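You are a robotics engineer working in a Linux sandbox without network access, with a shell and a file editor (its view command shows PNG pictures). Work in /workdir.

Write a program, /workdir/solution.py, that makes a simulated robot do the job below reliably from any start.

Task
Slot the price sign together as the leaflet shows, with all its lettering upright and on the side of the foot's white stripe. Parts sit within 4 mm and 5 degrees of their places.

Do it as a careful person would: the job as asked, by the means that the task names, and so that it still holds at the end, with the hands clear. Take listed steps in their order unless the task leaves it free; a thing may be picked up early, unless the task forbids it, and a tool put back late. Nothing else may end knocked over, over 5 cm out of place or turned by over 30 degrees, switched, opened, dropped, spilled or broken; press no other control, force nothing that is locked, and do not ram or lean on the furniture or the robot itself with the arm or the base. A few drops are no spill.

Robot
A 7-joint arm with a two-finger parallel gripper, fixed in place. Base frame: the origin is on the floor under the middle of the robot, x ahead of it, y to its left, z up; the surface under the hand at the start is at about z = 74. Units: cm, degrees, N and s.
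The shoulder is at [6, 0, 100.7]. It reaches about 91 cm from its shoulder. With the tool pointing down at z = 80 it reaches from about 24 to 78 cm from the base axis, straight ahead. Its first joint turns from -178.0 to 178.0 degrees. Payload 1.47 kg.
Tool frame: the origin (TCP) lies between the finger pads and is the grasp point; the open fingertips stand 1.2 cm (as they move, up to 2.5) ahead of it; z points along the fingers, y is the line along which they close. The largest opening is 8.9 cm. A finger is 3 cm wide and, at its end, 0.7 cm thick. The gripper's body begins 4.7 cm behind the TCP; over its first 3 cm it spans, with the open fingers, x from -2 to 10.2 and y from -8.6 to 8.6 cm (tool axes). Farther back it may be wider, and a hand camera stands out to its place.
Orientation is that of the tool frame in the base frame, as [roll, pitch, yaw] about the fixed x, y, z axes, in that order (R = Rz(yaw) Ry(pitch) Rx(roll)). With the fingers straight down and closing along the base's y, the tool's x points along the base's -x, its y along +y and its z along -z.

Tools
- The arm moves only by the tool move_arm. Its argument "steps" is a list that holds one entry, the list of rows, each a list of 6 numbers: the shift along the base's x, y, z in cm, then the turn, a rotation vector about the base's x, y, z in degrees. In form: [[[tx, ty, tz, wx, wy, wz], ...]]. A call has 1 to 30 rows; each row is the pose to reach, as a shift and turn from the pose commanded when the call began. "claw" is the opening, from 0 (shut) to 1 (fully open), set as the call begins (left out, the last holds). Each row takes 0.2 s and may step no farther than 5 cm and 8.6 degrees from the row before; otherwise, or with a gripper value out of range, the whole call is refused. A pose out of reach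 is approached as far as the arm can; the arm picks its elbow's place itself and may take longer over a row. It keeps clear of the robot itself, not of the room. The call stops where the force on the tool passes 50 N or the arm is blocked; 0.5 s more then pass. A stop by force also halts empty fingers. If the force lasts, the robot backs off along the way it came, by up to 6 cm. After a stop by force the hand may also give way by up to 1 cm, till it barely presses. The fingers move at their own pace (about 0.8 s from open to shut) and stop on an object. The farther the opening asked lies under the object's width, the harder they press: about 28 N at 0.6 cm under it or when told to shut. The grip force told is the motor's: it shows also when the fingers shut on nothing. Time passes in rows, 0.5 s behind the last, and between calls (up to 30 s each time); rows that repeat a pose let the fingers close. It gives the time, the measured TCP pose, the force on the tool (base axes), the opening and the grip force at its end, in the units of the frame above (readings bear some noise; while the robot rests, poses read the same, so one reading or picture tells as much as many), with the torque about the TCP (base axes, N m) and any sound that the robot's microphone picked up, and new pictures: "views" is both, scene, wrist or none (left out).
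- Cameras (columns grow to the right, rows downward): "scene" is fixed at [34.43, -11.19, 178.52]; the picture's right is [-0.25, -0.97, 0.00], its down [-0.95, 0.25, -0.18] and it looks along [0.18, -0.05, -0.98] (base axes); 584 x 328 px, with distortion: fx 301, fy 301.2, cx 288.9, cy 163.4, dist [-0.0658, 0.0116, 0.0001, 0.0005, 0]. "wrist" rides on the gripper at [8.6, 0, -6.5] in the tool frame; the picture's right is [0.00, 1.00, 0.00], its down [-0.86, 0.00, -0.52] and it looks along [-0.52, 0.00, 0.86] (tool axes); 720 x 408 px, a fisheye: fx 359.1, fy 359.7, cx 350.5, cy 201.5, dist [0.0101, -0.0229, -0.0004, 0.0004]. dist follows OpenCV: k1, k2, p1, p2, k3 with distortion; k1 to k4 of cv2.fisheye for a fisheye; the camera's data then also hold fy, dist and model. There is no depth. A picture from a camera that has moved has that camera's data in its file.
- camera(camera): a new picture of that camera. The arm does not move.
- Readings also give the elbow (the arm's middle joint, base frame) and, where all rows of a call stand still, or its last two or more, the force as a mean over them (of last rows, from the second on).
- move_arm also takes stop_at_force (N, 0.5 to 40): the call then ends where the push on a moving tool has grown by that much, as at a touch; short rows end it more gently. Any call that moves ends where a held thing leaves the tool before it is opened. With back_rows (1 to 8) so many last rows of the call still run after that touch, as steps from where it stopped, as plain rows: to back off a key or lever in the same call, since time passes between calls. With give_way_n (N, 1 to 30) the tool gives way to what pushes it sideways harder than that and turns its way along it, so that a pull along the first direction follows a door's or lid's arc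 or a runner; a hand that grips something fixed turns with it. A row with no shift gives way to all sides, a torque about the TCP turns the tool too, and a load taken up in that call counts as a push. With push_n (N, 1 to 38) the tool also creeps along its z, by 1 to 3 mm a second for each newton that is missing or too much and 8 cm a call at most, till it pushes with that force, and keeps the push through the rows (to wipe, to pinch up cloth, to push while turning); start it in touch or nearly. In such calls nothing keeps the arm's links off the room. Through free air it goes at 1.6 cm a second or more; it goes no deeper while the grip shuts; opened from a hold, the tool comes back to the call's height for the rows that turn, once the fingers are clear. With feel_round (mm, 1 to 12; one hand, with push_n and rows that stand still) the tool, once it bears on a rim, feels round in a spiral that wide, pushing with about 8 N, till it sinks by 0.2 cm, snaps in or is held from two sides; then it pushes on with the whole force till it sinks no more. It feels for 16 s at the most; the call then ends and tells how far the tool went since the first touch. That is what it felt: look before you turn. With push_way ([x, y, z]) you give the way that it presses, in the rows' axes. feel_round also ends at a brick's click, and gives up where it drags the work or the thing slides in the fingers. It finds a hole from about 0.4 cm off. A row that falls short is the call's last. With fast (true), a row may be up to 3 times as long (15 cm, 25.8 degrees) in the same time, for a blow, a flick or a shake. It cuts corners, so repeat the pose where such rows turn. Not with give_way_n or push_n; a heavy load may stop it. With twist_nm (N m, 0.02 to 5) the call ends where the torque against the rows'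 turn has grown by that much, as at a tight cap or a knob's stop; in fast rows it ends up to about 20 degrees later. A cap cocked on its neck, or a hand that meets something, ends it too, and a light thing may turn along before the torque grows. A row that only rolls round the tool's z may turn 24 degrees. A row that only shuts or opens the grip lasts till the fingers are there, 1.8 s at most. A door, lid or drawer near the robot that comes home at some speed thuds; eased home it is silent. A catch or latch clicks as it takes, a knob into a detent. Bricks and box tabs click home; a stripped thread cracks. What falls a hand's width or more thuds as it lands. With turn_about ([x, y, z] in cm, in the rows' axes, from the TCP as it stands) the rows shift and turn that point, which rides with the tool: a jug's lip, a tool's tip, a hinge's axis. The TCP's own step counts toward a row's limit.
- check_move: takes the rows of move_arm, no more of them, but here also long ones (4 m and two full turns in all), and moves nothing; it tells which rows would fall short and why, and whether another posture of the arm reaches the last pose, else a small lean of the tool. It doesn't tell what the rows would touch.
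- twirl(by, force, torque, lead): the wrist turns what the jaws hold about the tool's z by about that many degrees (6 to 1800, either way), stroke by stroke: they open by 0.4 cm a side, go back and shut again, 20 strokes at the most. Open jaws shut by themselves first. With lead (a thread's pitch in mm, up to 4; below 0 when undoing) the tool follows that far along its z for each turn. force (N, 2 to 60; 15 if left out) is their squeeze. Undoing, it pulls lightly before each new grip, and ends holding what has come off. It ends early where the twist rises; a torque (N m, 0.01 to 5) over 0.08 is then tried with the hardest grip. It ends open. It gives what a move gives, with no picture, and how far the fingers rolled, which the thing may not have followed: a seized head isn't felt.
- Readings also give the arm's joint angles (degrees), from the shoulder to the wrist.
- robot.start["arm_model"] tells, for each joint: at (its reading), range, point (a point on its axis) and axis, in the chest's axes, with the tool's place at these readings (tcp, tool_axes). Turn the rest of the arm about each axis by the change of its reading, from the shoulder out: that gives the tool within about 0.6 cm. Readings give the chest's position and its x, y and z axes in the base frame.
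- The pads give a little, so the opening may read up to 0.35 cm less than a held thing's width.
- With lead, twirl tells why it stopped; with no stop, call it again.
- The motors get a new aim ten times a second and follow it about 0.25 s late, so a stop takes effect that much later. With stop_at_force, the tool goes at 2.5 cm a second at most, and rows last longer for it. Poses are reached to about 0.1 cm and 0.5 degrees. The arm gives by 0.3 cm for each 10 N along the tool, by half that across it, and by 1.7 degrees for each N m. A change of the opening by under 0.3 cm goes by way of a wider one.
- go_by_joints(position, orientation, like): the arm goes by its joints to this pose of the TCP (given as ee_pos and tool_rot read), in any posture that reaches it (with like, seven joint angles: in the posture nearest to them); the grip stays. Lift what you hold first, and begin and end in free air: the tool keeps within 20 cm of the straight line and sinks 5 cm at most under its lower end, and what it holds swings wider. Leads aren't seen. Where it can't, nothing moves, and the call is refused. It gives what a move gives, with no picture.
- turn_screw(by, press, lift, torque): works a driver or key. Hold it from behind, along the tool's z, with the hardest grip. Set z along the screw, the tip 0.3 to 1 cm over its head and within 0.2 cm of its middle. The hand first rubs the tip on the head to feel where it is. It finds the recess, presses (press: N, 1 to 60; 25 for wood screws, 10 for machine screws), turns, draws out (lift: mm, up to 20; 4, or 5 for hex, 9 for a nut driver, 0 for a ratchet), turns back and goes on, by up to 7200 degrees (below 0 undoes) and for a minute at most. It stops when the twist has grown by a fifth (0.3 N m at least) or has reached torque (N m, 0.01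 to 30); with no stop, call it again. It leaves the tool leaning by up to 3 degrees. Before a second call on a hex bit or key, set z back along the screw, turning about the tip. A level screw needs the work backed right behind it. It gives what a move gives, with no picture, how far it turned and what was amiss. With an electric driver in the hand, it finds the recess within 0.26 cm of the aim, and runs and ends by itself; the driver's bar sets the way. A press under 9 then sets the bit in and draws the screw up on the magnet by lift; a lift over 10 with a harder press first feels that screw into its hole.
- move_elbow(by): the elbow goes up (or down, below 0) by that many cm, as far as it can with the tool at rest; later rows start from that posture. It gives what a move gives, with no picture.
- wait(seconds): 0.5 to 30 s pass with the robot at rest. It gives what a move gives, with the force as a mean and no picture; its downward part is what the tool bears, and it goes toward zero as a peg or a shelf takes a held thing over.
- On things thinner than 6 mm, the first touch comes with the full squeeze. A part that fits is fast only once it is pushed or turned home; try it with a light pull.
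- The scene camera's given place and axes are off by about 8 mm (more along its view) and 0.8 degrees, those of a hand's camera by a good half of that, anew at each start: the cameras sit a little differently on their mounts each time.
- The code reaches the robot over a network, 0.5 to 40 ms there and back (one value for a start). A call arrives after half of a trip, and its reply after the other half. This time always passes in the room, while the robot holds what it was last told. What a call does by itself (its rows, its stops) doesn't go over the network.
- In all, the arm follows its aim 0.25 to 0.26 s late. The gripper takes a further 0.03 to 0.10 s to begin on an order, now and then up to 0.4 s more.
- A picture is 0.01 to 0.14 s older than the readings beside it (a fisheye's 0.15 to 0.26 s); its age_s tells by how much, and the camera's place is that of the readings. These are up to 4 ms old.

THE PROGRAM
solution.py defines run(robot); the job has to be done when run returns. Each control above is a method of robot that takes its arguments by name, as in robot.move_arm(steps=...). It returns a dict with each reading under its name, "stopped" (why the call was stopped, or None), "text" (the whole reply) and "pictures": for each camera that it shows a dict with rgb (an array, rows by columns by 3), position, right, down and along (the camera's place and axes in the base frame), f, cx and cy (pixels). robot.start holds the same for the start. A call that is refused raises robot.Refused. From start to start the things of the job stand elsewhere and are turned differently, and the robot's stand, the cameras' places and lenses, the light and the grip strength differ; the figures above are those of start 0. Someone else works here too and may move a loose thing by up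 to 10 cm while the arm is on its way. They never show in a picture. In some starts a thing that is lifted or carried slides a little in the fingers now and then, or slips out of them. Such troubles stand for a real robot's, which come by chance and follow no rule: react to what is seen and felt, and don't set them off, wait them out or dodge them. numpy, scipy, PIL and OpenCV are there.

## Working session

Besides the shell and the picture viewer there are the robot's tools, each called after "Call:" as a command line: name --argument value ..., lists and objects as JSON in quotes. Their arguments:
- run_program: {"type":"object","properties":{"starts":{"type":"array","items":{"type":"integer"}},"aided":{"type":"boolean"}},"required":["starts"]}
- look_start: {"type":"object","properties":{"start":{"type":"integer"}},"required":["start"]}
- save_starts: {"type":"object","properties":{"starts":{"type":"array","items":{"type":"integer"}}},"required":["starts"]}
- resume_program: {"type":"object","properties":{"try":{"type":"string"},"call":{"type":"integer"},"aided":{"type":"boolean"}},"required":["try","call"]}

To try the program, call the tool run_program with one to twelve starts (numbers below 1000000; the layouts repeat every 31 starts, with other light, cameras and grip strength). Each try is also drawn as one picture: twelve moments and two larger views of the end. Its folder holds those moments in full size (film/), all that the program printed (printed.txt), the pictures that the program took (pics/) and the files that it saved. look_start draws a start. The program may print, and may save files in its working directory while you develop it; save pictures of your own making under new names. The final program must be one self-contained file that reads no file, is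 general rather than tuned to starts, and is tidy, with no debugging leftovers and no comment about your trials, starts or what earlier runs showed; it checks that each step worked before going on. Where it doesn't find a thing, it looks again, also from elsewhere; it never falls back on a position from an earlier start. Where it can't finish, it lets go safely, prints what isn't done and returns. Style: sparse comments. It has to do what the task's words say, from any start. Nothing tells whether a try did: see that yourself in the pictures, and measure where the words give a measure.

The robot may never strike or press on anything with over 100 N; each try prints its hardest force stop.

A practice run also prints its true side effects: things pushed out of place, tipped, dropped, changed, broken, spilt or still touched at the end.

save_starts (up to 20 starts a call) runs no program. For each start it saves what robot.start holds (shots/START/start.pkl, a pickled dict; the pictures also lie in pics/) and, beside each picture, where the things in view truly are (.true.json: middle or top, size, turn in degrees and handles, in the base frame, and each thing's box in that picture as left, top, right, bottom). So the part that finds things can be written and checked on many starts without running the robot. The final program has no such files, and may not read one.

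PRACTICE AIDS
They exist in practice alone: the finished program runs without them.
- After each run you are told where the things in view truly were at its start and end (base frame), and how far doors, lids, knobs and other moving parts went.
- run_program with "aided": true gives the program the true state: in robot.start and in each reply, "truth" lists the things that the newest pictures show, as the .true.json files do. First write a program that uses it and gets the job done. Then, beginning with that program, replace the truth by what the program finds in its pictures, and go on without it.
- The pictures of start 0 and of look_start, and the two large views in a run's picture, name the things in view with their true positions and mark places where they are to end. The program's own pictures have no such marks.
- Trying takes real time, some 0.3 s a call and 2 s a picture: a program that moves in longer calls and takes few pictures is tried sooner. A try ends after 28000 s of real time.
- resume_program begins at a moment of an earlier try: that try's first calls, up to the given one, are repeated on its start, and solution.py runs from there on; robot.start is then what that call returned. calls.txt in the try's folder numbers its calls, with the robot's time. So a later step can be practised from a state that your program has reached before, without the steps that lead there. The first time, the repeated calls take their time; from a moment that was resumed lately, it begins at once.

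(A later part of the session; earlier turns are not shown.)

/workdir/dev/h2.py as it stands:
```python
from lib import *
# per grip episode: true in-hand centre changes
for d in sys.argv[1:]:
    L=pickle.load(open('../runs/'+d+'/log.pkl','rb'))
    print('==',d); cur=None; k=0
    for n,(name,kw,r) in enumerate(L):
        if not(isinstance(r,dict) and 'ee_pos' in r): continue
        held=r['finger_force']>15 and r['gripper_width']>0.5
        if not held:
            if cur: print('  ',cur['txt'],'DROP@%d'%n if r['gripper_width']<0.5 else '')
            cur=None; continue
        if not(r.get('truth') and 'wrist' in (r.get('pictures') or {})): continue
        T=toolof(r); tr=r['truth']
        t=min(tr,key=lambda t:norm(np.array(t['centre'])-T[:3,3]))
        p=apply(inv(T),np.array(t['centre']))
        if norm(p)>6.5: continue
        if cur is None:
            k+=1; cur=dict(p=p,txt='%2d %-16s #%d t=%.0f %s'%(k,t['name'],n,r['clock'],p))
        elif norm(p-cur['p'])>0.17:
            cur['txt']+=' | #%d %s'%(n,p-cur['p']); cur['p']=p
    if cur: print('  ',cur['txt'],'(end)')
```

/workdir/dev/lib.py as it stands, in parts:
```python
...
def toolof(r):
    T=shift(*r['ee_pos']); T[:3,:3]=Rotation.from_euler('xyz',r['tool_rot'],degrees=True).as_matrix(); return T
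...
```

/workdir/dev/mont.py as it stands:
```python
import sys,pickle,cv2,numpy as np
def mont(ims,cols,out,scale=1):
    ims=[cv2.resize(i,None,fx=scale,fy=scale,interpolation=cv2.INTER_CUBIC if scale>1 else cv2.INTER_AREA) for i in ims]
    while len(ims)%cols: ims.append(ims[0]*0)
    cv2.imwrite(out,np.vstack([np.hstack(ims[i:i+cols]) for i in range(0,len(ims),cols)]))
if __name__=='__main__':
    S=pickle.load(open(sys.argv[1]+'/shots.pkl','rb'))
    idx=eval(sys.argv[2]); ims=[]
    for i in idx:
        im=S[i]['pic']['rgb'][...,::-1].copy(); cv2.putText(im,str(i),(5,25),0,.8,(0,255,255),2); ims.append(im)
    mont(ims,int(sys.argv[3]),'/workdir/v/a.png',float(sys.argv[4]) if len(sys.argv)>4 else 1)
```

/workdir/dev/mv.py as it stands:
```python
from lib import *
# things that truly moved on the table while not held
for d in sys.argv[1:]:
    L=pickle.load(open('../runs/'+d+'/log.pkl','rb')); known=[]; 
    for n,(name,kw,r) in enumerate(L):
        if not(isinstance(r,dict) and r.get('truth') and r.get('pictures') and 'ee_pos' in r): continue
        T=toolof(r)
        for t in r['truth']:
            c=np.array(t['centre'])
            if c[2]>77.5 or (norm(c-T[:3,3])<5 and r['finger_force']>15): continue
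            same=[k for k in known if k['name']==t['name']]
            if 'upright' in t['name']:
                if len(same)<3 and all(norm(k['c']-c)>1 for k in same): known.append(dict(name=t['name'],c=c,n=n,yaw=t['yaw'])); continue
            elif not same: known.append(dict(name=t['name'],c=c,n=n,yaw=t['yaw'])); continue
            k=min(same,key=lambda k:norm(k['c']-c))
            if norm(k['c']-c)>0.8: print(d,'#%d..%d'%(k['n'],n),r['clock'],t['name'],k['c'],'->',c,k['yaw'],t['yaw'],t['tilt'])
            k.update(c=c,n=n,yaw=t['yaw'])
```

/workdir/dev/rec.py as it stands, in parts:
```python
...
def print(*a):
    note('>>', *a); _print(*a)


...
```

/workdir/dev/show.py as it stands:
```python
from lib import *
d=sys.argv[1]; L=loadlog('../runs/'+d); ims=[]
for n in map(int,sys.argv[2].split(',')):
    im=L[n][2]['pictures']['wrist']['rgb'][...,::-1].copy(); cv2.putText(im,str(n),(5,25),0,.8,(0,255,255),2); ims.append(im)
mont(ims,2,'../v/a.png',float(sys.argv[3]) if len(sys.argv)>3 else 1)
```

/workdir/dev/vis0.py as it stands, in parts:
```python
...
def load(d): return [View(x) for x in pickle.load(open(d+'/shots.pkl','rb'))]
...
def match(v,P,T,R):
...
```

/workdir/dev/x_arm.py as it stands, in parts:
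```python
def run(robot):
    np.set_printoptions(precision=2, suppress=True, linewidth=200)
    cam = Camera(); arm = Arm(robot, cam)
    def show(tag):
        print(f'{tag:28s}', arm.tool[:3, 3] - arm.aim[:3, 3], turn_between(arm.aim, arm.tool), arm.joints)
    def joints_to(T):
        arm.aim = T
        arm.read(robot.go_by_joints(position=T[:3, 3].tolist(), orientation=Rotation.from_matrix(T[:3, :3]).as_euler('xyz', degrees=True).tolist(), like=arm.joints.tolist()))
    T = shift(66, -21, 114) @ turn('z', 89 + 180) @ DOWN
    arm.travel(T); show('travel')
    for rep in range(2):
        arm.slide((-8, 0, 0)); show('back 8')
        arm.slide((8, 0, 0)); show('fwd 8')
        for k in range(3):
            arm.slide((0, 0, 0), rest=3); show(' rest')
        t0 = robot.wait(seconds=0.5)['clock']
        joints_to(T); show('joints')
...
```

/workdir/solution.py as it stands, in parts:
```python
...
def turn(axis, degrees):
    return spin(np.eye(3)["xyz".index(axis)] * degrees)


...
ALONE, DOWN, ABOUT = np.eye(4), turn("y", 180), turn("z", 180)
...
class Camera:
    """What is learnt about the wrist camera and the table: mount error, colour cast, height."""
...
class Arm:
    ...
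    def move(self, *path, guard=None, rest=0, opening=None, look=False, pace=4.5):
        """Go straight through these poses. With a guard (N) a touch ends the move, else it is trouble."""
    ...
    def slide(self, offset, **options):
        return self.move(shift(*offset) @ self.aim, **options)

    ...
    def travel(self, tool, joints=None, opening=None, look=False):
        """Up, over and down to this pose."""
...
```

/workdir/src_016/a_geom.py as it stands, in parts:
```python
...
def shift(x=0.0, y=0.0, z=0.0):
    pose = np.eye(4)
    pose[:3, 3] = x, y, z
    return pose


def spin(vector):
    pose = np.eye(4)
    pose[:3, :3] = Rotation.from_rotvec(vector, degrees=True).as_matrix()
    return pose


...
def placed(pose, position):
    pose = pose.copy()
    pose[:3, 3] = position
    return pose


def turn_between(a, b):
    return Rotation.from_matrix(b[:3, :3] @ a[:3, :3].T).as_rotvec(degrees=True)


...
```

Call:
run_program --starts '[2]' --aided true

```text
start 2: the program crashed; ended at 0 s after 0 calls; force stops 0; side effects: none; picture: runs/017_start2/film.png
truly, at the start (base frame, cm): sign foot middle [70.8, -19.1, 75.4], turned 89.0 degrees; grooved upright middle [62.1, -41.4, 75.1], turned -90.0 degrees; grooved upright middle [56.3, -46.5, 75.1], turned -95.0 degrees; grooved upright middle [58.0, -56.2, 75.1], turned -83.0 degrees; blue name slat middle [60.1, 6.1, 76.9], turned -70.0 degrees; red name slat middle [49.8, 2.4, 76.9], turned -70.0 degrees; yellow name slat middle [54.9, 4.3, 76.9], turned -70.0 degrees; blue price slat middle [74.2, 2.6, 76.9], turned -102.0 degrees; red price slat middle [79.6, 1.5, 76.9], turned -102.0 degrees; yellow price slat middle [68.9, 3.8, 76.9], turned -102.0 degrees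; header rail middle [54.6, -23.1, 76.2], turned 106.0 degrees; name slat rest middle [54.9, 4.3, 74.8], turned -70.0 degrees; price slat rest middle [74.2, 2.6, 74.8], turned -102.0 degrees; red line plug middle [50.0, 23.4, 74.8], turned -18.0 degrees
truly, at the end (base frame, cm): sign foot middle [70.8, -19.1, 75.4], turned 89.0 degrees; grooved upright middle [62.1, -41.4, 75.1], turned -90.0 degrees; grooved upright middle [56.3, -46.5, 75.1], turned -95.0 degrees; grooved upright middle [58.0, -56.2, 75.1], turned -83.0 degrees; blue name slat middle [60.1, 6.1, 76.9], turned -70.0 degrees; red name slat middle [49.8, 2.4, 76.9], turned -70.0 degrees; yellow name slat middle [54.9, 4.3, 76.9], turned -70.0 degrees; blue price slat middle [74.2, 2.6, 76.9], turned -102.0 degrees; red price slat middle [79.6, 1.5, 76.9], turned -102.0 degrees; yellow price slat middle [68.9, 3.8, 76.9], turned -102.0 degrees; header rail middle [54.6, -23.1, 76.2], turned 106.0 degrees; name slat rest middle [54.9, 4.3, 74.8], turned -70.0 degrees; price slat rest middle [74.2, 2.6, 74.8], turned -102.0 degrees; red line plug middle [50.0, 23.4, 74.8], turned -18.0 degrees
Traceback (most recent call last):
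  File "solution.py", line 731, in run
    arm.travel(T); show('travel')
    ~~~~~~~~~~^^^
  File "solution.py", line 718, in travel
    raise Trouble("a pose is out of reach")
<run_path>.Trouble: a pose is out of reach
```

```bash
cd /workdir; sed -i 's/, -21, 114)/, -21, 99)/' dev/x_arm.py; cat src/[a-d]*.py dev/x_arm.py > solution.py
```

```text
(no output)
```

Call:
run_program --starts '[2]' --aided true

```text
start 2: the program ran to its end; ended at 123 s after 87 calls; force stops 0; side effects: none; picture: runs/018_start2/film.png
truly, at the start (base frame, cm): sign foot middle [70.8, -19.1, 75.4], turned 89.0 degrees; grooved upright middle [62.1, -41.4, 75.1], turned -90.0 degrees; grooved upright middle [56.3, -46.5, 75.1], turned -95.0 degrees; grooved upright middle [58.0, -56.2, 75.1], turned -83.0 degrees; blue name slat middle [60.1, 6.1, 76.9], turned -70.0 degrees; red name slat middle [49.8, 2.4, 76.9], turned -70.0 degrees; yellow name slat middle [54.9, 4.3, 76.9], turned -70.0 degrees; blue price slat middle [74.2, 2.6, 76.9], turned -102.0 degrees; red price slat middle [79.6, 1.5, 76.9], turned -102.0 degrees; yellow price slat middle [68.9, 3.8, 76.9], turned -102.0 degrees; header rail middle [54.6, -23.1, 76.2], turned 106.0 degrees; name slat rest middle [54.9, 4.3, 74.8], turned -70.0 degrees; price slat rest middle [74.2, 2.6, 74.8], turned -102.0 degrees; red line plug middle [50.0, 23.4, 74.8], turned -18.0 degrees
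truly, at the end (base frame, cm): sign foot middle [70.8, -19.1, 75.4], turned 89.0 degrees; grooved upright middle [62.1, -41.4, 75.1], turned -90.0 degrees; grooved upright middle [56.3, -46.5, 75.1], turned -95.0 degrees; grooved upright middle [58.0, -56.2, 75.1], turned -83.0 degrees; blue name slat middle [60.1, 6.1, 76.9], turned -70.0 degrees; red name slat middle [49.8, 2.4, 76.9], turned -70.0 degrees; yellow name slat middle [54.9, 4.3, 76.9], turned -70.0 degrees; blue price slat middle [74.2, 2.6, 76.9], turned -102.0 degrees; red price slat middle [79.6, 1.5, 76.9], turned -102.0 degrees; yellow price slat middle [68.9, 3.8, 76.9], turned -102.0 degrees; header rail middle [54.6, -23.1, 76.2], turned 106.0 degrees; name slat rest middle [54.9, 4.3, 74.8], turned -70.0 degrees; price slat rest middle [74.2, 2.6, 74.8], turned -102.0 degrees; price sign leaflet middle [92.1, -32.7, 87.3], turned -90.0 degrees; plastic cup middle [91.5, -6.0, 80.4], turned 90.0 degrees
-0.16  0.06 -0.08] [0.19 0.07 0.  ] [-18.6  14.7  -5.1 107.4   1.7  58.2 -44.4]
 down 2.5 guard              [-0.07 -0.07 -0.14] [0.19 0.07 0.  ] [-18.7  16.7  -5.  109.    2.   54.5 -44.7]
up                           [-0.01  0.29 -0.17] [0.19 0.07 0.  ] [-18.3  11.3  -5.1  99.5   1.2  69.4 -43.8]
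joints                       [-0.01  0.03 -0.05] [0.19 0.07 0.  ] [-18.5  11.5  -5.2  99.    1.3  69.6 -44.1]
 down 10 slow                [-0.04  0.03 -0.07] [0.19 0.07 0.  ] [-18.6  16.6  -5.1 109.1   2.   54.5 -44.6]
up                           [-0.24 -0.24  0.25] [ 0.13 -0.06  0.  ] [-18.6  11.1  -5.5  99.1   1.3  69.9 -44.5]
 joints down                 [0.   0.06 0.04] [0.19 0.07 0.  ] [-18.4  11.4  -5.3  99.    1.3  69.7 -44.1]
 joints down                 [ 0.02  0.04 -0.04] [0.19 0.07 0.  ] [-18.4  11.8  -5.3 100.2   1.3  68.2 -44.1]
 joints down                 [ 0.04  0.05 -0.04] [0.19 0.07 0.  ] [-18.4  12.2  -5.3 101.4   1.4  66.6 -44.2]
 joints down                 [ 0.02  0.03 -0.02] [0.19 0.07 0.  ] [-18.4  12.6  -5.3 102.5   1.4  65.1 -44.2]
 y 0.1                       [ 0.    0.08 -0.01] [0.19 0.07 0.  ] [-18.3  12.4  -5.3 102.8   1.4  65.  -44.1]
 y 0.1                       [ 0.   -0.02 -0.01] [0.19 0.07 0.  ] [-18.3  12.4  -5.3 102.8   1.4  65.  -44.1]
 y 0.1                       [ 0.08 -0.03 -0.04] [0.19 0.07 0.  ] [-18.2  12.4  -5.2 102.7   1.4  65.  -43.9]
 y -0.1                      [ 0.09 -0.07 -0.01] [0.19 0.07 0.  ] [-18.3  12.6  -5.3 102.5   1.4  65.1 -44.1]
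 y -0.1                      [ 0.1   0.03 -0.01] [0.19 0.07 0.  ] [-18.3  12.6  -5.3 102.5   1.4  65.1 -44.1]
 y -0.1                      [-0.02  0.05 -0.04] [0.19 0.07 0.  ] [-18.4  12.4  -5.3 102.7   1.4  65.  -44.2]
 x 0.1                       [-0.05 -0.01 -0.04] [0.19 0.07 0.  ] [-18.4  12.6  -5.3 102.5   1.4  65.1 -44.2]
 x 0.1                       [ 0.04  0.01 -0.03] [0.19 0.07 0.  ] [-18.4  13.   -5.3 102.    1.5  65.2 -44.2]
 x 0.1                       [ 0.01 -0.06 -0.01] [0.19 0.07 0.  ] [-18.4  13.1  -5.3 101.8   1.5  65.3 -44.2]
 x -0.1                      [ 0.12 -0.05 -0.14] [0.19 0.07 0.  ] [-18.4  13.2  -5.3 101.9   1.5  65.1 -44.2]
 x -0.1                      [ 0.07 -0.08 -0.03] [0.19 0.07 0.  ] [-18.4  12.9  -5.3 102.1   1.5  65.2 -44.3]
 x -0.1                      [ 0.03  0.01 -0.04] [0.19 0.07 0.  ] [-18.4  12.6  -5.3 102.5   1.4  65.  -44.2]
travel                       [ 0.01  0.02 -0.01] [0.19 0.07 0.  ] [-18.4  11.5  -5.4  99.    1.3  69.7 -44.1]
```

```bash
cd /workdir; head -62 runs/018_start2/printed.txt | cut -c1-130
```

```text
travel                       [ 0.04 -0.01  0.05] [ 0.1 -0.  -0.2] [ -27.9   35.2   13.8   65.    -7.9   80.7 -104.1]
back 8                       [-0.13 -0.02 -0.16] [ 0.1 -0.1 -0.1] [ -34.1   17.1   14.1   92.2   -4.2   71.2 -108.1]
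fwd 8                        [-0.19 -0.12 -0.15] [ 0.1  0.1 -0.2] [ -28.2   34.8   13.8   65.9   -7.9   80.3 -104.2]
 rest                        [-0.21 -0.11 -0.13] [ 0.1  0.1 -0.2] [ -28.2   34.7   13.8   66.1   -7.9   80.2 -104.3]
 rest                        [-0.2  -0.1  -0.14] [ 0.1  0.1 -0.2] [ -28.2   34.7   13.8   66.1   -7.9   80.2 -104.3]
 rest                        [-0.2  -0.1  -0.14] [ 0.1  0.1 -0.2] [ -28.2   34.7   13.8   66.1   -7.9   80.2 -104.3]
joints                       [ 0.03 -0.07  0.  ] [ 0.1 -0.  -0.2] [ -28.    35.3   13.8   64.9   -7.9   80.7 -104.2]
1.700000000000001
 down 1.3 guard              [0.03 0.   0.  ] [ 0.1  0.1 -0.2] [ -28.1   35.2   13.8   67.3   -8.    78.5 -104. ]
 down 1.3 guard              [0.04 0.04 0.03] [ 0.1  0.1 -0.2] [ -28.3   35.2   13.7   69.3   -8.    76.5 -103.9]
 down 1.3 guard              [-0.03  0.02 -0.1 ] [ 0.1  0.1 -0.2] [ -28.5   35.2   13.7   71.6   -8.1   74.2 -103.8]
 down 8 guard                [ 0.08 -0.06  0.03] [ 0.1  0.1 -0.2] [ -28.7   38.6   13.    79.2   -9.    63.4 -103.2]
 rest 10                     [ 0.09 -0.06  0.06] [ 0.1  0.1 -0.2] [ -28.7   38.5   13.    79.2   -9.    63.4 -103.2]
up                           [-0.1   0.31 -0.1 ] [ 0.1  0.1 -0.2] [ -27.8   34.6   13.7   66.1   -7.8   80.2 -103.9]
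joints                       [-0.01  0.   -0.09] [ 0.1  0.1 -0.2] [ -27.9   35.1   13.6   65.3   -7.8   80.5 -104.2]
 down 2.5 guard              [-0.03  0.16 -0.07] [ 0.1  0.1 -0.2] [ -28.1   34.9   13.5   69.7   -7.9   76.4 -103.9]
 down 2.5 guard              [-0.07 -0.04 -0.04] [ 0.1  0.1 -0.2] [ -28.5   35.2   13.4   73.2   -8.    72.6 -103.9]
 down 2.5 guard              [0.13 0.02 0.08] [ 0.1 -0.  -0.2] [ -28.4   36.4   13.2   75.3   -8.3   69.3 -103.6]
 down 2.5 guard              [ 0.03  0.13 -0.01] [ 0.1  0.1 -0.2] [ -28.5   37.2   13.1   78.3   -8.6   65.6 -103.3]
up                           [ 0.2  -0.05  0.11] [ 0.1 -0.  -0.2] [ -27.6   35.6   13.4   64.3   -7.8   81.  -104.2]
joints                       [ 0.   -0.05  0.05] [ 0.1 -0.  -0.2] [ -27.8   35.1   13.4   65.2   -7.7   80.6 -104.3]
 down 10 slow                [ 0.14  0.04 -0.01] [ 0.1  0.1 -0.2] [ -28.3   37.5   12.9   77.8   -8.5   65.7 -103.4]
up                           [ 0.01  0.04 -0.04] [ 0.1 -0.  -0.2] [ -27.6   35.    13.3   65.3   -7.6   80.4 -104.2]
 joints down                 [ 0.01  0.03 -0.02] [ 0.1 -0.  -0.2] [ -27.6   35.1   13.2   65.2   -7.6   80.6 -104.2]
 joints down                 [-0.04 -0.04  0.04] [ 0.1 -0.  -0.2] [ -27.8   34.9   13.2   67.1   -7.6   78.9 -104.2]
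 joints down                 [0.01 0.03 0.04] [ 0.1 -0.  -0.2] [ -27.9   35.    13.2   68.6   -7.6   77.3 -104.1]
 joints down                 [0.01 0.   0.07] [ 0.1 -0.  -0.2] [ -28.    35.    13.1   70.1   -7.7   75.7 -104.1]
 y 0.1                       [0.05 0.04 0.05] [ 0.1  0.1 -0.2] [ -27.9   35.1   13.2   70.1   -7.7   75.8 -103.9]
 y 0.1                       [0.01 0.08 0.04] [ 0.1  0.1 -0.2] [ -27.8   34.8   13.2   70.4   -7.7   75.6 -103.8]
 y 0.1                       [-0.06  0.05 -0.01] [ 0.1  0.1 -0.2] [ -27.9   34.6   13.2   70.9   -7.6   75.4 -103.8]
 y -0.1                      [0.01 0.1  0.  ] [ 0.1 -0.  -0.2] [ -27.8   34.8   13.2   70.5   -7.7   75.6 -103.8]
 y -0.1                      [ 0.03  0.02 -0.01] [ 0.1  0.1 -0.2] [ -27.9   35.    13.2   70.2   -7.7   75.7 -104. ]
 y -0.1                      [ 0.05  0.01 -0.13] [ 0.1  0.1 -0.2] [ -28.    35.2   13.1   70.1   -7.7   75.6 -104.1]
 x 0.1                       [ 0.   -0.02 -0.1 ] [ 0.1 -0.  -0.2] [ -27.9   35.3   13.1   69.8   -7.7   75.7 -104.1]
 x 0.1                       [ 0.06 -0.01 -0.07] [ 0.1  0.1 -0.2] [ -27.8   35.7   13.1   69.3   -7.8   75.9 -104. ]
 x 0.1                       [ 0.    0.08 -0.08] [ 0.1  0.1 -0.2] [ -27.7   35.7   13.1   69.2   -7.8   76.  -103.9]
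 x -0.1                      [ 0.04 -0.04  0.03] [ 0.1 -0.  -0.2] [ -27.8   35.6   13.1   69.2   -7.7   76.1 -104. ]
 x -0.1                      [ 0.14 -0.03 -0.12] [ 0.1  0.1 -0.2] [ -27.8   35.7   13.1   69.3   -7.8   75.9 -104. ]
 x -0.1                      [ 0.02 -0.03 -0.04] [ 0.1 -0.  -0.2] [ -28.    35.1   13.1   70.1   -7.7   75.7 -104.1]
travel                       [-0.02  0.03 -0.03] [ 0.01 -0.32 -0.  ] [-18.9  11.1  -4.8  99.6   1.2  69.1 -44. ]
back 8                       [ 0.    0.19 -0.01] [ 0.04 -0.41 -0.  ] [-20.4  -3.   -6.5 116.6  -0.1  66.  -46.7]
fwd 8                        [0.15 0.22 0.11] [0.19 0.07 0.  ] [-18.5  11.6  -4.9  98.7   1.2  70.  -43.8]
 rest                        [0.07 0.2  0.07] [0.19 0.07 0.  ] [-18.6  11.4  -4.9  98.9   1.2  69.9 -43.8]
 rest                        [0.07 0.2  0.06] [0.19 0.07 0.  ] [-18.6  11.4  -4.9  98.9   1.2  69.9 -43.8]
 rest                        [0.07 0.2  0.06] [0.19 0.07 0.  ] [-18.6  11.4  -4.9  98.9   1.2  69.9 -43.8]
joints                       [-0.06  0.01 -0.01] [0.19 0.07 0.  ] [-18.7  11.4  -5.   99.1   1.2  69.7 -44.1]
1.7999999999999972
 down 1.3 guard              [ 0.05  0.   -0.12] [0.19 0.07 0.  ] [-18.7  12.   -5.  100.6   1.3  67.6 -44.1]
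 down 1.3 guard              [-0.12  0.06 -0.13] [0.19 0.07 0.  ] [-18.7  12.2  -5.  102.5   1.3  65.5 -44.2]
 down 1.3 guard              [ 0.   -0.1   0.04] [0.19 0.07 0.  ] [-18.8  13.   -5.  103.4   1.4  63.8 -44.3]
 down 8 guard                [-0.2  -0.04 -0.11] [0.19 0.07 0.  ] [-18.9  17.9  -4.9 110.6   2.1  51.7 -44.8]
 rest 10                     [-0.2  -0.04 -0.13] [0.19 0.07 0.  ] [-18.9  17.9  -4.9 110.7   2.1  51.6 -44.8]
up                           [-0.31 -0.16  0.05] [ 0.22 -0.03  0.  ] [-18.8  11.   -5.3  99.6   1.2  69.6 -44.4]
joints                       [-0.06  0.01 -0.02] [0.19 0.07 0.  ] [-18.6  11.4  -5.1  99.1   1.2  69.7 -44.1]
 down 2.5 guard              [-0.11 -0.02  0.01] [0.19 0.07 0.  ] [-18.6  12.2  -5.2 102.2   1.4  65.8 -44.2]
 down 2.5 guard              [-0.02 -0.12  0.02] [0.19 0.07 0.  ] [-18.7  13.5  -5.1 104.6   1.5  62.2 -44.4]
 down 2.5 guard              [-0.16  0.06 -0.08] [0.19 0.07 0.  ] [-18.6  14.7  -5.1 107.4   1.7  58.2 -44.4]
 down 2.5 guard              [-0.07 -0.07 -0.14] [0.19 0.07 0.  ] [-18.7  16.7  -5.  109.    2.   54.5 -44.7]
up                           [-0.01  0.29 -0.17] [0.19 0.07 0.  ] [-18.3  11.3  -5.1  99.5   1.2  69.4 -43.8]
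joints                       [-0.01  0.03 -0.05] [0.19 0.07 0.  ] [-18.5  11.5  -5.2  99.    1.3  69.6 -44.1]
 down 10 slow                [-0.04  0.03 -0.07] [0.19 0.07 0.  ] [-18.6  16.6  -5.1 109.1   2.   54.5 -44.6]
up                           [-0.24 -0.24  0.25] [ 0.13 -0.06  0.  ] [-18.6  11.1  -5.5  99.1   1.3  69.9 -44.5]
```

```bash
cd /workdir/dev; python3 h2.py $(cd ../runs; ls -d 016_start{17,18,19,22,23}) | grep -E 'DROP|==|\|' | cut -c1-200; python3 mv.py $(cd ../runs; ls -d 016_start{1,8,15,16,17,18,19,20,21,22,23}) | cut -c1-170; grep -h '>> Trouble' ../runs/016_start{8,15,16,17,18,19,20,21,22,23}/trace.txt | uniq -c | cut -c1-100 | head -50
```

```text
== 016_start17
    2 grooved upright  #42 t=125 [-0.9  -0.04  1.65] DROP@44
    5 grooved upright  #107 t=246 [-1.92  0.2   2.6 ] | #113 [-0.05 -0.19  0.04] 
    6 blue name slat   #145 t=310 [ 0.07 -0.01  3.22] DROP@146
== 016_start18
    1 grooved upright  #33 t=125 [-0.9  -0.01  2.07] DROP@35
    2 grooved upright  #60 t=188 [-0.72  0.    1.61] | #66 [0.1  0.01 0.33] 
    7 red name slat    #187 t=416 [ 0.06 -0.04  3.19] | #191 [ 0.02 -0.02  0.55] 
== 016_start19
    2 grooved upright  #92 t=233 [-0.78  0.03  1.72] DROP@96
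    3 grooved upright  #127 t=314 [-0.69 -0.02  2.07] | #131 [-0.25 -0.    0.23] 
== 016_start22
    1 grooved upright  #22 t=89 [-0.7  -0.01  1.86] DROP@24
    7 red name slat    #161 t=354 [ 0.1  -0.05  3.09] DROP@163
== 016_start23
    1 grooved upright  #21 t=87 [-0.75 -0.04  1.97] DROP@23
    8 red price slat   #210 t=439 [ 0.03 -0.04  3.17] | #214 [-0.04  0.06  0.21] 
   10 yellow price slat #246 t=502 [0.17 0.05 3.  ] | #250 [-0.05 -0.07  0.44] 
016_start1 #64..68 163.6 grooved upright [ 57.8 -59.9  75.1] -> [ 48.9 -56.6  75.1] -77.0 -76.0 90
016_start15 #19..29 97.8 sign foot [72.4 -7.3 75.4] -> [68.7 -7.2 75.4] 88.0 88.0 0
016_start16 #17..26 92.1 sign foot [ 69.5 -19.6  75.4] -> [ 66.2 -18.6  75.4] 70.0 71.0 0
016_start17 #38..47 133.9 grooved upright [ 57.4 -47.1  75.1] -> [ 58.6 -48.   75.2] -89.0 127.0 90
016_start18 #18..27 108.3 sign foot [ 66.7 -21.2  75.4] -> [ 62.  -19.6  75.4] -77.0 -77.0 0
016_start18 #29..39 134.4 grooved upright [ 53.2 -44.4  75.1] -> [ 55.2 -43.7  75.2] -84.0 -153.0 90
016_start19 #18..27 96.7 sign foot [72.1 -7.9 75.4] -> [68.8 -7.8 75.4] 76.0 77.0 0
016_start19 #30..33 113.6 grooved upright [ 55.3 -35.9  75.1] -> [ 61.7 -30.3  75.1] -98.0 -75.0 90
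016_start19 #33..33 113.6 grooved upright [ 61.7 -30.3  75.1] -> [ 55.3 -35.9  75.1] -75.0 -98.0 90
016_start19 #33..39 122.8 grooved upright [ 55.3 -35.9  75.1] -> [ 61.7 -30.3  75.1] -98.0 -75.0 90
016_start19 #39..39 122.8 grooved upright [ 61.7 -30.3  75.1] -> [ 55.3 -35.9  75.1] -75.0 -98.0 90
016_start19 #39..41 127.2 grooved upright [ 55.3 -35.9  75.1] -> [ 61.7 -30.3  75.1] -98.0 -75.0 90
016_start19 #41..41 127.2 grooved upright [ 61.7 -30.3  75.1] -> [ 55.3 -35.9  75.1] -75.0 -98.0 90
016_start19 #41..43 131.4 grooved upright [ 55.3 -35.9  75.1] -> [ 61.7 -30.3  75.1] -98.0 -75.0 90
016_start19 #43..43 131.4 grooved upright [ 61.7 -30.3  75.1] -> [ 55.3 -35.9  75.1] -75.0 -98.0 90
016_start19 #43..45 135.9 grooved upright [ 55.3 -35.9  75.1] -> [ 61.7 -30.3  75.1] -98.0 -75.0 90
016_start19 #45..45 135.9 grooved upright [ 61.7 -30.3  75.1] -> [ 55.3 -35.9  75.1] -75.0 -98.0 90
016_start19 #45..47 145.3 grooved upright [ 55.3 -35.9  75.1] -> [ 61.7 -30.3  75.1] -98.0 -75.0 90
016_start19 #47..47 145.3 grooved upright [ 61.7 -30.3  75.1] -> [ 55.3 -35.9  75.1] -75.0 -98.0 90
016_start19 #47..49 149.3 grooved upright [ 55.3 -35.9  75.1] -> [ 61.7 -30.3  75.1] -98.0 -75.0 90
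016_start19 #49..49 149.3 grooved upright [ 61.7 -30.3  75.1] -> [ 55.3 -35.9  75.1] -75.0 -98.0 90
016_start19 #49..51 156.5 grooved upright [ 55.3 -35.9  75.1] -> [ 61.7 -30.3  75.1] -98.0 -75.0 90
016_start19 #51..51 156.5 grooved upright [ 61.7 -30.3  75.1] -> [ 55.3 -35.9  75.1] -75.0 -98.0 90
016_start19 #51..53 160.1 grooved upright [ 55.3 -35.9  75.1] -> [ 61.7 -30.3  75.1] -98.0 -75.0 90
016_start19 #53..53 160.1 grooved upright [ 61.7 -30.3  75.1] -> [ 55.3 -35.9  75.1] -75.0 -98.0 90
016_start19 #53..55 170.6 grooved upright [ 55.3 -35.9  75.1] -> [ 61.7 -30.3  75.1] -98.0 -75.0 90
016_start19 #55..55 170.6 grooved upright [ 61.7 -30.3  75.1] -> [ 55.3 -35.9  75.1] -75.0 -98.0 90
016_start19 #92..99 243.8 grooved upright [ 62.4 -43.5  75.1] -> [ 71.8 -37.6  75.1] -103.0 -27.0 90
016_start19 #87..99 243.8 grooved upright [ 55.3 -35.9  75.1] -> [ 62.1 -49.5  75.1] -98.0 93.0 90
016_start20 #18..24 94.9 sign foot [ 68.4 -18.9  75.4] -> [ 65.3 -26.8  75.4] -80.0 -81.0 0
016_start20 #26..35 129.5 sign foot [ 65.3 -26.8  75.4] -> [ 62.9 -24.1  75.4] -81.0 -92.0 0
016_start21 #18..24 101.0 sign foot [ 73.8 -17.9  75.4] -> [ 74.6 -11.4  75.4] -94.0 -95.0 0
016_start21 #26..36 129.2 sign foot [ 74.6 -11.4  75.4] -> [ 68.6 -12.9  75.4] -95.0 -96.0 0
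016_start22 #158..166 362.2 red name slat [41.3  1.5 76.9] -> [43.9  1.  76. ] -97.0 -96.0 90
016_start23 #18..27 98.0 grooved upright [ 59.7 -36.9  75.1] -> [ 59.8 -38.9  75.2] -100.0 34.0 90
016_start23 #46..70 187.3 grooved upright [ 59.8 -38.9  75.2] -> [ 58.4 -42.9  75.1] 34.0 -60.0 90
016_start8 #161..186 394.1 red price slat [82.9 14.2 76.9] -> [37.8 12.  76.3] -86.0 59.0 0
      1 >> Trouble: the arm was stopped: stopped in row 6: the held thing left the tool; the command
      1 >> Trouble: the arm was stopped: stopped in row 1: the held thing left the tool; the command
      1 >> Trouble: the arm was stopped: the held thing left the tool; the commanded pose is now the
      1 >> Trouble: the fingers did not get the upright squarely 115.7
      1 >> Trouble: the arm was stopped: the held thing left the tool; the commanded pose is now the
      1 >> Trouble: the upright is out of reach 343.5
      1 >> Trouble: the upright is out of reach 389.7
      1 >> Trouble: the upright is out of reach 431.8
      1 >> Trouble: the upright is out of reach 477.2
      1 >> Trouble: the upright is out of reach 520.9
      1 >> Trouble: the upright is out of reach 566.8
      1 >> Trouble: the upright is out of reach 612.7
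      1 >> Trouble: the upright is out of reach 658.5
      1 >> Trouble: the arm was stopped: stopped in row 6: the held thing left the tool; the command
      1 >> Trouble: the arm was stopped: stopped in row 6: the held thing left the tool; the command
      1 >> Trouble: the red name slat is out of reach 421.3
      1 >> Trouble: the red name slat is out of reach 466.2
      1 >> Trouble: the red name slat is out of reach 513.4
      1 >> Trouble: the red name slat is out of reach 560.7
      1 >> Trouble: the red name slat is out of reach 606.5
      1 >> Trouble: the red name slat is out of reach 653.8
      1 >> Trouble: the red name slat is out of reach 699.5
      1 >> Trouble: the arm was stopped: stopped in row 6: the held thing left the tool; the command
      1 >> Trouble: the fingers did not get the upright squarely 189.4
```

```bash
cd /workdir/dev; cat > a3.py <<'E'
from lib import *
# is the aim reset to the measured pose at a stop?
X=[];Y=[];XR=[];YR=[]
for run in sys.argv[1:]:
    L=pickle.load(open('../runs/'+run+'/log.pkl','rb')); aim=toolof(L[0][2]); pend=None; clean=True
    for n,(name,kw,r) in enumerate(L[1:500],1):
        if not isinstance(r,dict) or 'ee_pos' not in r: continue
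        T=toolof(r)
        if name=='go_by_joints':
            aim=shift(*kw['position']); aim[:3,:3]=Rotation.from_euler('xyz',kw['orientation'],degrees=True).as_matrix(); pend=None; clean=True
        else:
            row=np.array(kw['steps'][0][-1]); aim=placed(spin(row[3:])@aim,aim[:3,3]+row[:3])
        if r['stopped']:
            pend=((T[:3,3]-aim[:3,3])[:2],turn_between(aim,T)) if clean else None; clean=False; aim=T
        elif pend is not None and norm(row[:3])>1:
            X+=list(pend[0]); Y+=list((T[:3,3]-aim[:3,3])[:2]); XR+=list(pend[1]); YR+=list(turn_between(aim,T))
print(len(X),np.std(X),np.std(Y),np.polyfit(X,Y,1),np.std(XR),np.std(YR),np.polyfit(XR,YR,1))
E
python3 a3.py $(cd ../runs; ls -d 016_* 015_*); python3 - <<'E'
import pickle
L=pickle.load(open('/workdir/runs/016_start2/log.pkl','rb'))
print(L[154][2]['text']); print(L[153][2]['text'])
E
```

```text
262 0.05329784928989316 0.13312086434771195 [-1.02 -0.01] 0.12651908161142952 0.14724691772485782 [-0.62  0.  ]
clock: 341.0
ee_pos: [67.41, -21.27, 86.71]
tool_rot: [179.7, -0.3, 88.7]
force: [0.9, -1.3, 0.1]
wrist_torque: [-0.03, 0.01, -0.01]
gripper_width: 0.79
finger_force: 27.9
joint angles: [-28.1, 41.5, 12.9, 75.1, -9.0, 64.2, -103.1]
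elbow: [27.22, -10.12, 119.35]
joints allow a turn about the tool's z of: [300.0, -80.0]
chest position: [0.0, -0.01, 100.69]
chest axes: [[1.0, 0.0, 0.0], [0.0, 1.0, 0.0], [0.0, 0.0, 1.0]]
stopped in row 5: the force on the tool changed by as much as was asked; the commanded pose now lies on the row's line, as far along as the tool got
clock: 339.4
ee_pos: [67.26, -21.31, 87.26]
tool_rot: [179.7, -0.4, 88.8]
force: [0.6, -0.2, -0.7]
wrist_torque: [0.0, -0.01, 0.0]
gripper_width: 0.79
finger_force: 28.2
joint angles: [-28.2, 40.9, 13.0, 75.2, -8.9, 64.7, -103.3]
elbow: [26.9, -10.03, 119.39]
joints allow a turn about the tool's z of: [300.0, -80.0]
chest position: [0.0, -0.01, 100.69]
chest axes: [[1.0, 0.0, 0.0], [0.0, 1.0, 0.0], [0.0, 0.0, 1.0]]
```

```bash
cd /workdir/dev; python3 - <<'E'
import pickle,glob,re,collections
C=collections.Counter()
for f in glob.glob('../runs/0*/log.pkl'):
    if f.endswith('016_start1/log.pkl') or f.endswith('016_start2/log.pkl'): pass
    try: L=pickle.load(open(f,'rb'))
    except Exception as e: continue
    for n,kw,r in L:
        if isinstance(r,dict):
            if r.get('stopped'): C[re.sub(r'-?\d+(\.\d+)?','N',r['stopped'])]+=1
            for l in r.get('text','').split('\n'):
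                if not re.match(r'(clock|ee_pos|tool_rot|force|wrist_t|gripper_w|finger_f|joint|elbow|chest|stopped|mean f)',l): C['L '+re.sub(r'-?\d+(\.\d+)?','N',l)[:200]]+=1
        else: C['R '+re.sub(r'-?\d+(\.\d+)?','N',r)]+=1
for k,v in C.most_common(40): print(v,k)
E
python3 show.py 016_start22 166,168,170,172 0.8 2>&1 | tail -1; grep -n 'PIC' ../runs/016_start22/trace.txt | grep -E '#(16|17|18)[0-9] ' | cut -c1-60
```

```text
465 stopped in row N: the force on the tool changed by as much as was asked; the commanded pose now lies on the row's line, as far along as the tool got
87 R it found no way there; nothing moved
11 stopped in row N: the held thing left the tool; the commanded pose is now the measured one
10 the held thing left the tool; the commanded pose is now the measured one
10 L heard: thud
4 L out of reach, approached as far as the arm can: row N (row N: joint N, N at its end (N is at the shoulder); short by N cm and N degrees)
2 L heard: thud, thud
1 L out of reach, approached as far as the arm can: row N (row N: the arm is stretched; short by N cm and N degrees)
237:   #161 354.1 move [41.26, 1.59, 79.99] [-180.0, 0.2, -9
244:   #166 362.2 move [55.98, 14.0, 107.99] [-179.8, -31.0,
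246:   #168 365.9 move [53.94, -33.97, 108.02] [-179.9, -31.
248:   #170 370.0 move [55.04, -27.39, 99.48] [179.9, -0.2, 
250:   #172 374.4 move [47.08, 1.91, 99.5] [179.8, 0.2, 70.0
253:   #174 381.1 move [46.67, -6.53, 98.05] [180.0, 1.0, -6
255:   #176 386.9 move [37.1, -3.0, 98.0] [-179.9, 1.1, -154
257:   #178 393.6 move [46.61, 6.44, 98.05] [179.9, 1.0, 64.
259:   #180 396.2 move [48.58, -0.79, 98.72] [-165.3, -15.8,
264:   #182 405.1 move [50.44, -6.56, 97.59] [-180.0, 0.9, -
266:   #184 411.1 move [39.38, -2.71, 97.56] [180.0, 0.9, -1
268:   #186 418.2 move [46.64, 9.1, 97.65] [-179.9, 0.8, 90.
270:   #188 421.3 move [50.18, 2.52, 98.83] [179.9, -11.1, 2
```

```bash
cd /workdir/dev; python3 show.py 016_start22 174,176,178,180 1 2>&1 | tail -1; grep -A3 'any way' ../runs/016_start22/trace.txt | head -8 | cut -c1-200
```

```text
any way upright [ 54.6  -38.15  75.05] [-0.02  1.   -0.  ] 0.91 lying 0.90 2
survey [('foot', (array([ 54.41, -20.05,  75.34]), 14)), ('blue nam', (array([52.24,  0.22, 76.84]), 83)), ('blue pri', (array([74.97,  3.96, 76.84]), 101)), ('red name', (array([41.31,  1.53, 76.84])
mount [-0.45 -0.13  0.91] [-0.37  0.21 -0.48] 73.93783366548877
plan upright 0.52 [ 0.   -0.71  0.71] [-0.    1.89 -0.7 ] [0. 0. 0.] 4.8000000000000025 [ -87.96   51.63   45.28  105.63   23.64   27.21 -102.42]
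--
any way red name slat [43.85  0.95 75.93] [ 0.   -1.   -0.01] 0.79 lying 0.13 3
read red name slat 0.12646186 0.9645437
trace of yellow name slat [46.78  0.86 76.84]
```

View /workdir/v/a.png

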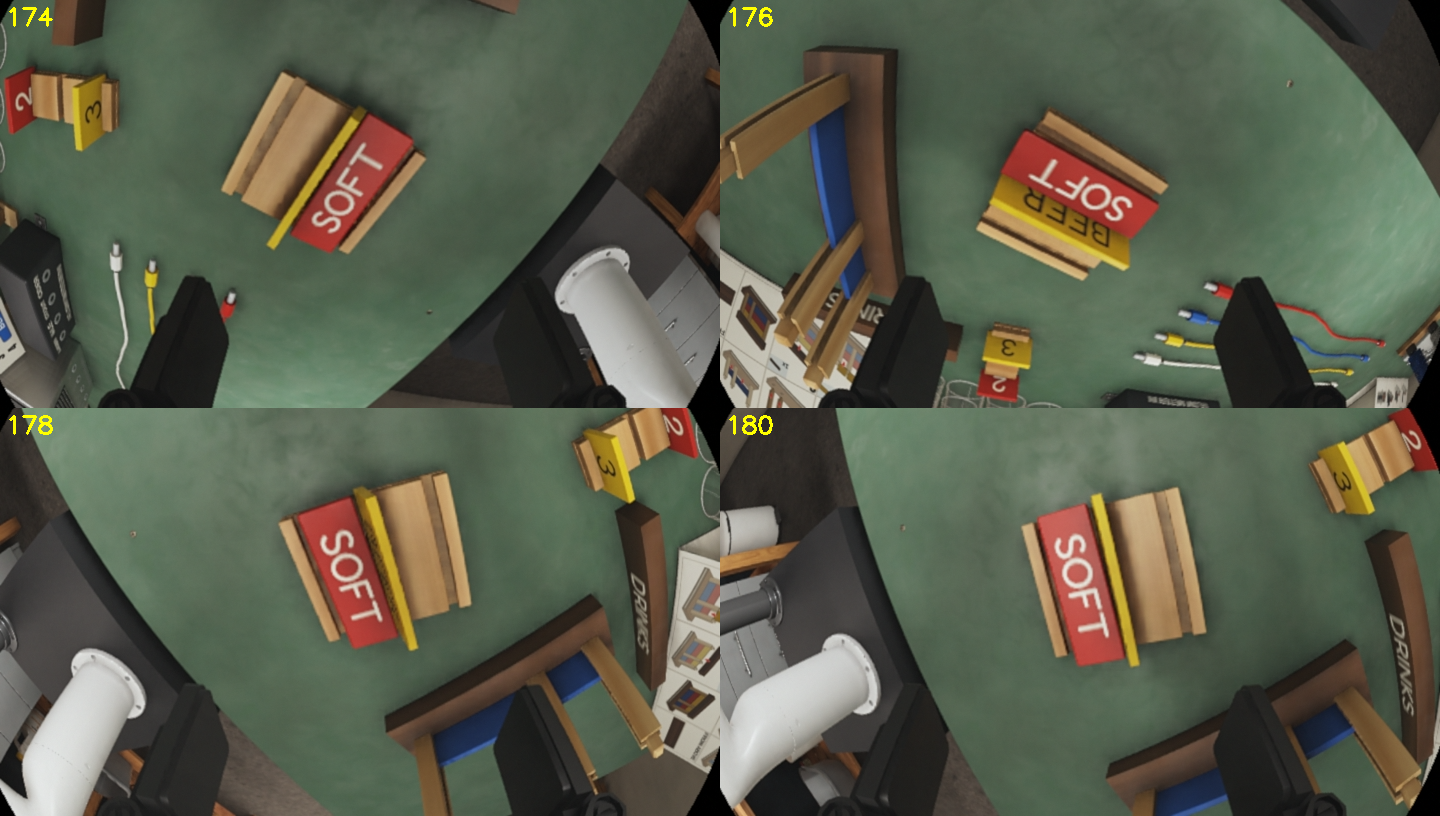

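```bash
cd /workdir; cat > dev/x_arm.py <<'E'

def run(robot):
    np.set_printoptions(precision=3, suppress=True, linewidth=200)
    cam = Camera(); arm = Arm(robot, cam)
    T = shift(60, -21, 99) @ turn('z', 89 + 180) @ DOWN
    arm.travel(T)
    E = {}
    tails = dict(none=[], rest=[0, 0, 0], geo=[.8, .4, .2, .1, .05, .02, 0], tiny5=[.1, .08, .06, .04, .02, 0], tiny10=list(np.linspace(.2, 0, 11)), lin=[.6,.5,.4,.3,.2,.1,0])
    sign = 1
    for rep in range(8):
        for k, tail in tails.items():
            sign = -sign
            to = shift(4 * sign, 0, -2 * sign) @ T
            way = (arm.aim[:3, 3] - to[:3, 3]); way /= norm(way)
            arm.move(*[shift(*way * d) @ to for d in tail] or [to])
            E.setdefault(k, []).append(arm.tool[:3, 3] - arm.aim[:3, 3])
    for k, v in E.items(): print(k, np.sqrt(np.mean(np.square(v))), abs(np.array(v)).max())
    E = {}
    for rep in range(4):
        for pace in (0.1, 0.2, 0.35, 0.5):
            for sign in (-1, 1):
                arm.slide((0, 0, sign * 2), pace=pace, guard=4)
                E.setdefault(pace, []).append(arm.tool[:3, 3] - arm.aim[:3, 3])
    for k, v in E.items(): print(k, np.sqrt(np.mean(np.square(v))), abs(np.array(v)).max())
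E
cat src/[a-d]*.py dev/x_arm.py > solution.py
```

```text
(no output)
```

Call:
run_program --starts '[2,16]' --aided true

```text
start 2: the program ran to its end; ended at 184 s after 82 calls; force stops 0; side effects: none; picture: runs/019_start2/film.png
truly, at the start (base frame, cm): sign foot middle [70.8, -19.1, 75.4], turned 89.0 degrees; grooved upright middle [62.1, -41.4, 75.1], turned -90.0 degrees; grooved upright middle [56.3, -46.5, 75.1], turned -95.0 degrees; grooved upright middle [58.0, -56.2, 75.1], turned -83.0 degrees; blue name slat middle [60.1, 6.1, 76.9], turned -70.0 degrees; red name slat middle [49.8, 2.4, 76.9], turned -70.0 degrees; yellow name slat middle [54.9, 4.3, 76.9], turned -70.0 degrees; blue price slat middle [74.2, 2.6, 76.9], turned -102.0 degrees; red price slat middle [79.6, 1.5, 76.9], turned -102.0 degrees; yellow price slat middle [68.9, 3.8, 76.9], turned -102.0 degrees; header rail middle [54.6, -23.1, 76.2], turned 106.0 degrees; name slat rest middle [54.9, 4.3, 74.8], turned -70.0 degrees; price slat rest middle [74.2, 2.6, 74.8], turned -102.0 degrees; red line plug middle [50.0, 23.4, 74.8], turned -18.0 degrees
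truly, at the end (base frame, cm): sign foot middle [70.8, -19.1, 75.4], turned 89.0 degrees; grooved upright middle [62.1, -41.4, 75.1], turned -90.0 degrees; grooved upright middle [56.3, -46.5, 75.1], turned -95.0 degrees; grooved upright middle [58.0, -56.2, 75.1], turned -83.0 degrees; blue name slat middle [60.1, 6.1, 76.9], turned -70.0 degrees; red name slat middle [49.8, 2.4, 76.9], turned -70.0 degrees; yellow name slat middle [54.9, 4.3, 76.9], turned -70.0 degrees; blue price slat middle [74.2, 2.6, 76.9], turned -102.0 degrees; red price slat middle [79.6, 1.5, 76.9], turned -102.0 degrees; yellow price slat middle [68.9, 3.8, 76.9], turned -102.0 degrees; header rail middle [54.6, -23.1, 76.2], turned 106.0 degrees; price sign leaflet middle [92.1, -32.7, 87.3], turned -90.0 degrees; price slat rest middle [74.2, 2.6, 74.8], turned -102.0 degrees; name slat rest middle [54.9, 4.3, 74.8], turned -70.0 degrees; plastic cup middle [91.5, -6.0, 80.4], turned 90.0 degrees; plastic cup middle [91.3, 1.7, 80.4], turned 130.0 degrees
none 0.1618126488669339 0.39000000000000057
rest 0.24147981282086417 0.519999999999996
geo 0.05342440141608203 0.120000000000001
tiny5 0.07050413699445844 0.14999999999999858
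tiny10 0.05062114182829146 0.1599999999999966
lin 0.0684653196881454 0.18999999999999773
0.1 0.04600724580614159 0.10999999999999943
0.2 0.06017336066178487 0.12000000000000455
0.35 0.059441848333756646 0.12000000000000455
0.5 0.07522189397597857 0.1700000000000017

start 16: the program ran to its end; ended at 177 s after 82 calls; force stops 0; side effects: none; picture: runs/019_start16/film.png
truly, at the start (base frame, cm): sign foot middle [69.5, -19.6, 75.4], turned 70.0 degrees; grooved upright middle [65.3, -40.0, 75.1], turned -89.0 degrees; grooved upright middle [53.8, -44.7, 75.1], turned -89.0 degrees; grooved upright middle [48.0, -51.6, 75.1], turned -98.0 degrees; blue name slat middle [49.4, 5.0, 76.9], turned -62.0 degrees; red name slat middle [39.7, -0.2, 76.9], turned -62.0 degrees; yellow name slat middle [44.6, 2.4, 76.9], turned -62.0 degrees; blue price slat middle [70.1, 4.9, 76.9], turned -89.0 degrees; red price slat middle [75.6, 5.0, 76.9], turned -89.0 degrees; yellow price slat middle [64.6, 4.8, 76.9], turned -89.0 degrees; header rail middle [48.2, -22.4, 76.2], turned -80.0 degrees; name slat rest middle [44.6, 2.4, 74.8], turned -62.0 degrees; red line plug middle [50.0, 23.4, 74.8], turned -18.0 degrees; blue line plug middle [55.4, 23.4, 74.8], turned -18.0 degrees; yellow line plug middle [60.8, 23.4, 74.8], turned -18.0 degrees; white line plug middle [66.2, 23.4, 74.8], turned -18.0 degrees
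truly, at the end (base frame, cm): sign foot middle [69.5, -19.6, 75.4], turned 70.0 degrees; grooved upright middle [65.3, -40.0, 75.1], turned -89.0 degrees; grooved upright middle [53.8, -44.7, 75.1], turned -89.0 degrees; grooved upright middle [48.0, -51.6, 75.1], turned -98.0 degrees; blue name slat middle [49.4, 5.0, 76.9], turned -62.0 degrees; red name slat middle [39.7, -0.2, 76.9], turned -62.0 degrees; yellow name slat middle [44.6, 2.4, 76.9], turned -62.0 degrees; blue price slat middle [70.1, 4.9, 76.9], turned -89.0 degrees; red price slat middle [75.6, 5.0, 76.9], turned -89.0 degrees; yellow price slat middle [64.6, 4.8, 76.9], turned -89.0 degrees; header rail middle [48.2, -22.4, 76.2], turned -80.0 degrees; price sign leaflet middle [91.7, -35.6, 87.3], turned -90.0 degrees; price slat rest middle [70.1, 4.9, 74.8], turned -89.0 degrees; plastic cup middle [91.5, -6.0, 80.4], turned 90.0 degrees; name slat rest middle [44.6, 2.4, 74.8], turned -62.0 degrees; plastic cup middle [91.3, 1.7, 80.4], turned 130.0 degrees
none 0.09020809276334428 0.29000000000000625
rest 0.06773108592071943 0.14000000000000057
geo 0.03796928583298188 0.09000000000000341
tiny5 0.03403429642777037 0.060000000000002274
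tiny10 0.032274861218394776 0.060000000000002274
lin 0.038890872965260906 0.08999999999999986
0.1 0.025658007197235374 0.04999999999999716
0.2 0.034460121880225576 0.0799999999999983
0.35 0.027003086243366357 0.060000000000002274
0.5 0.030345235760056096 0.0799999999999983
```

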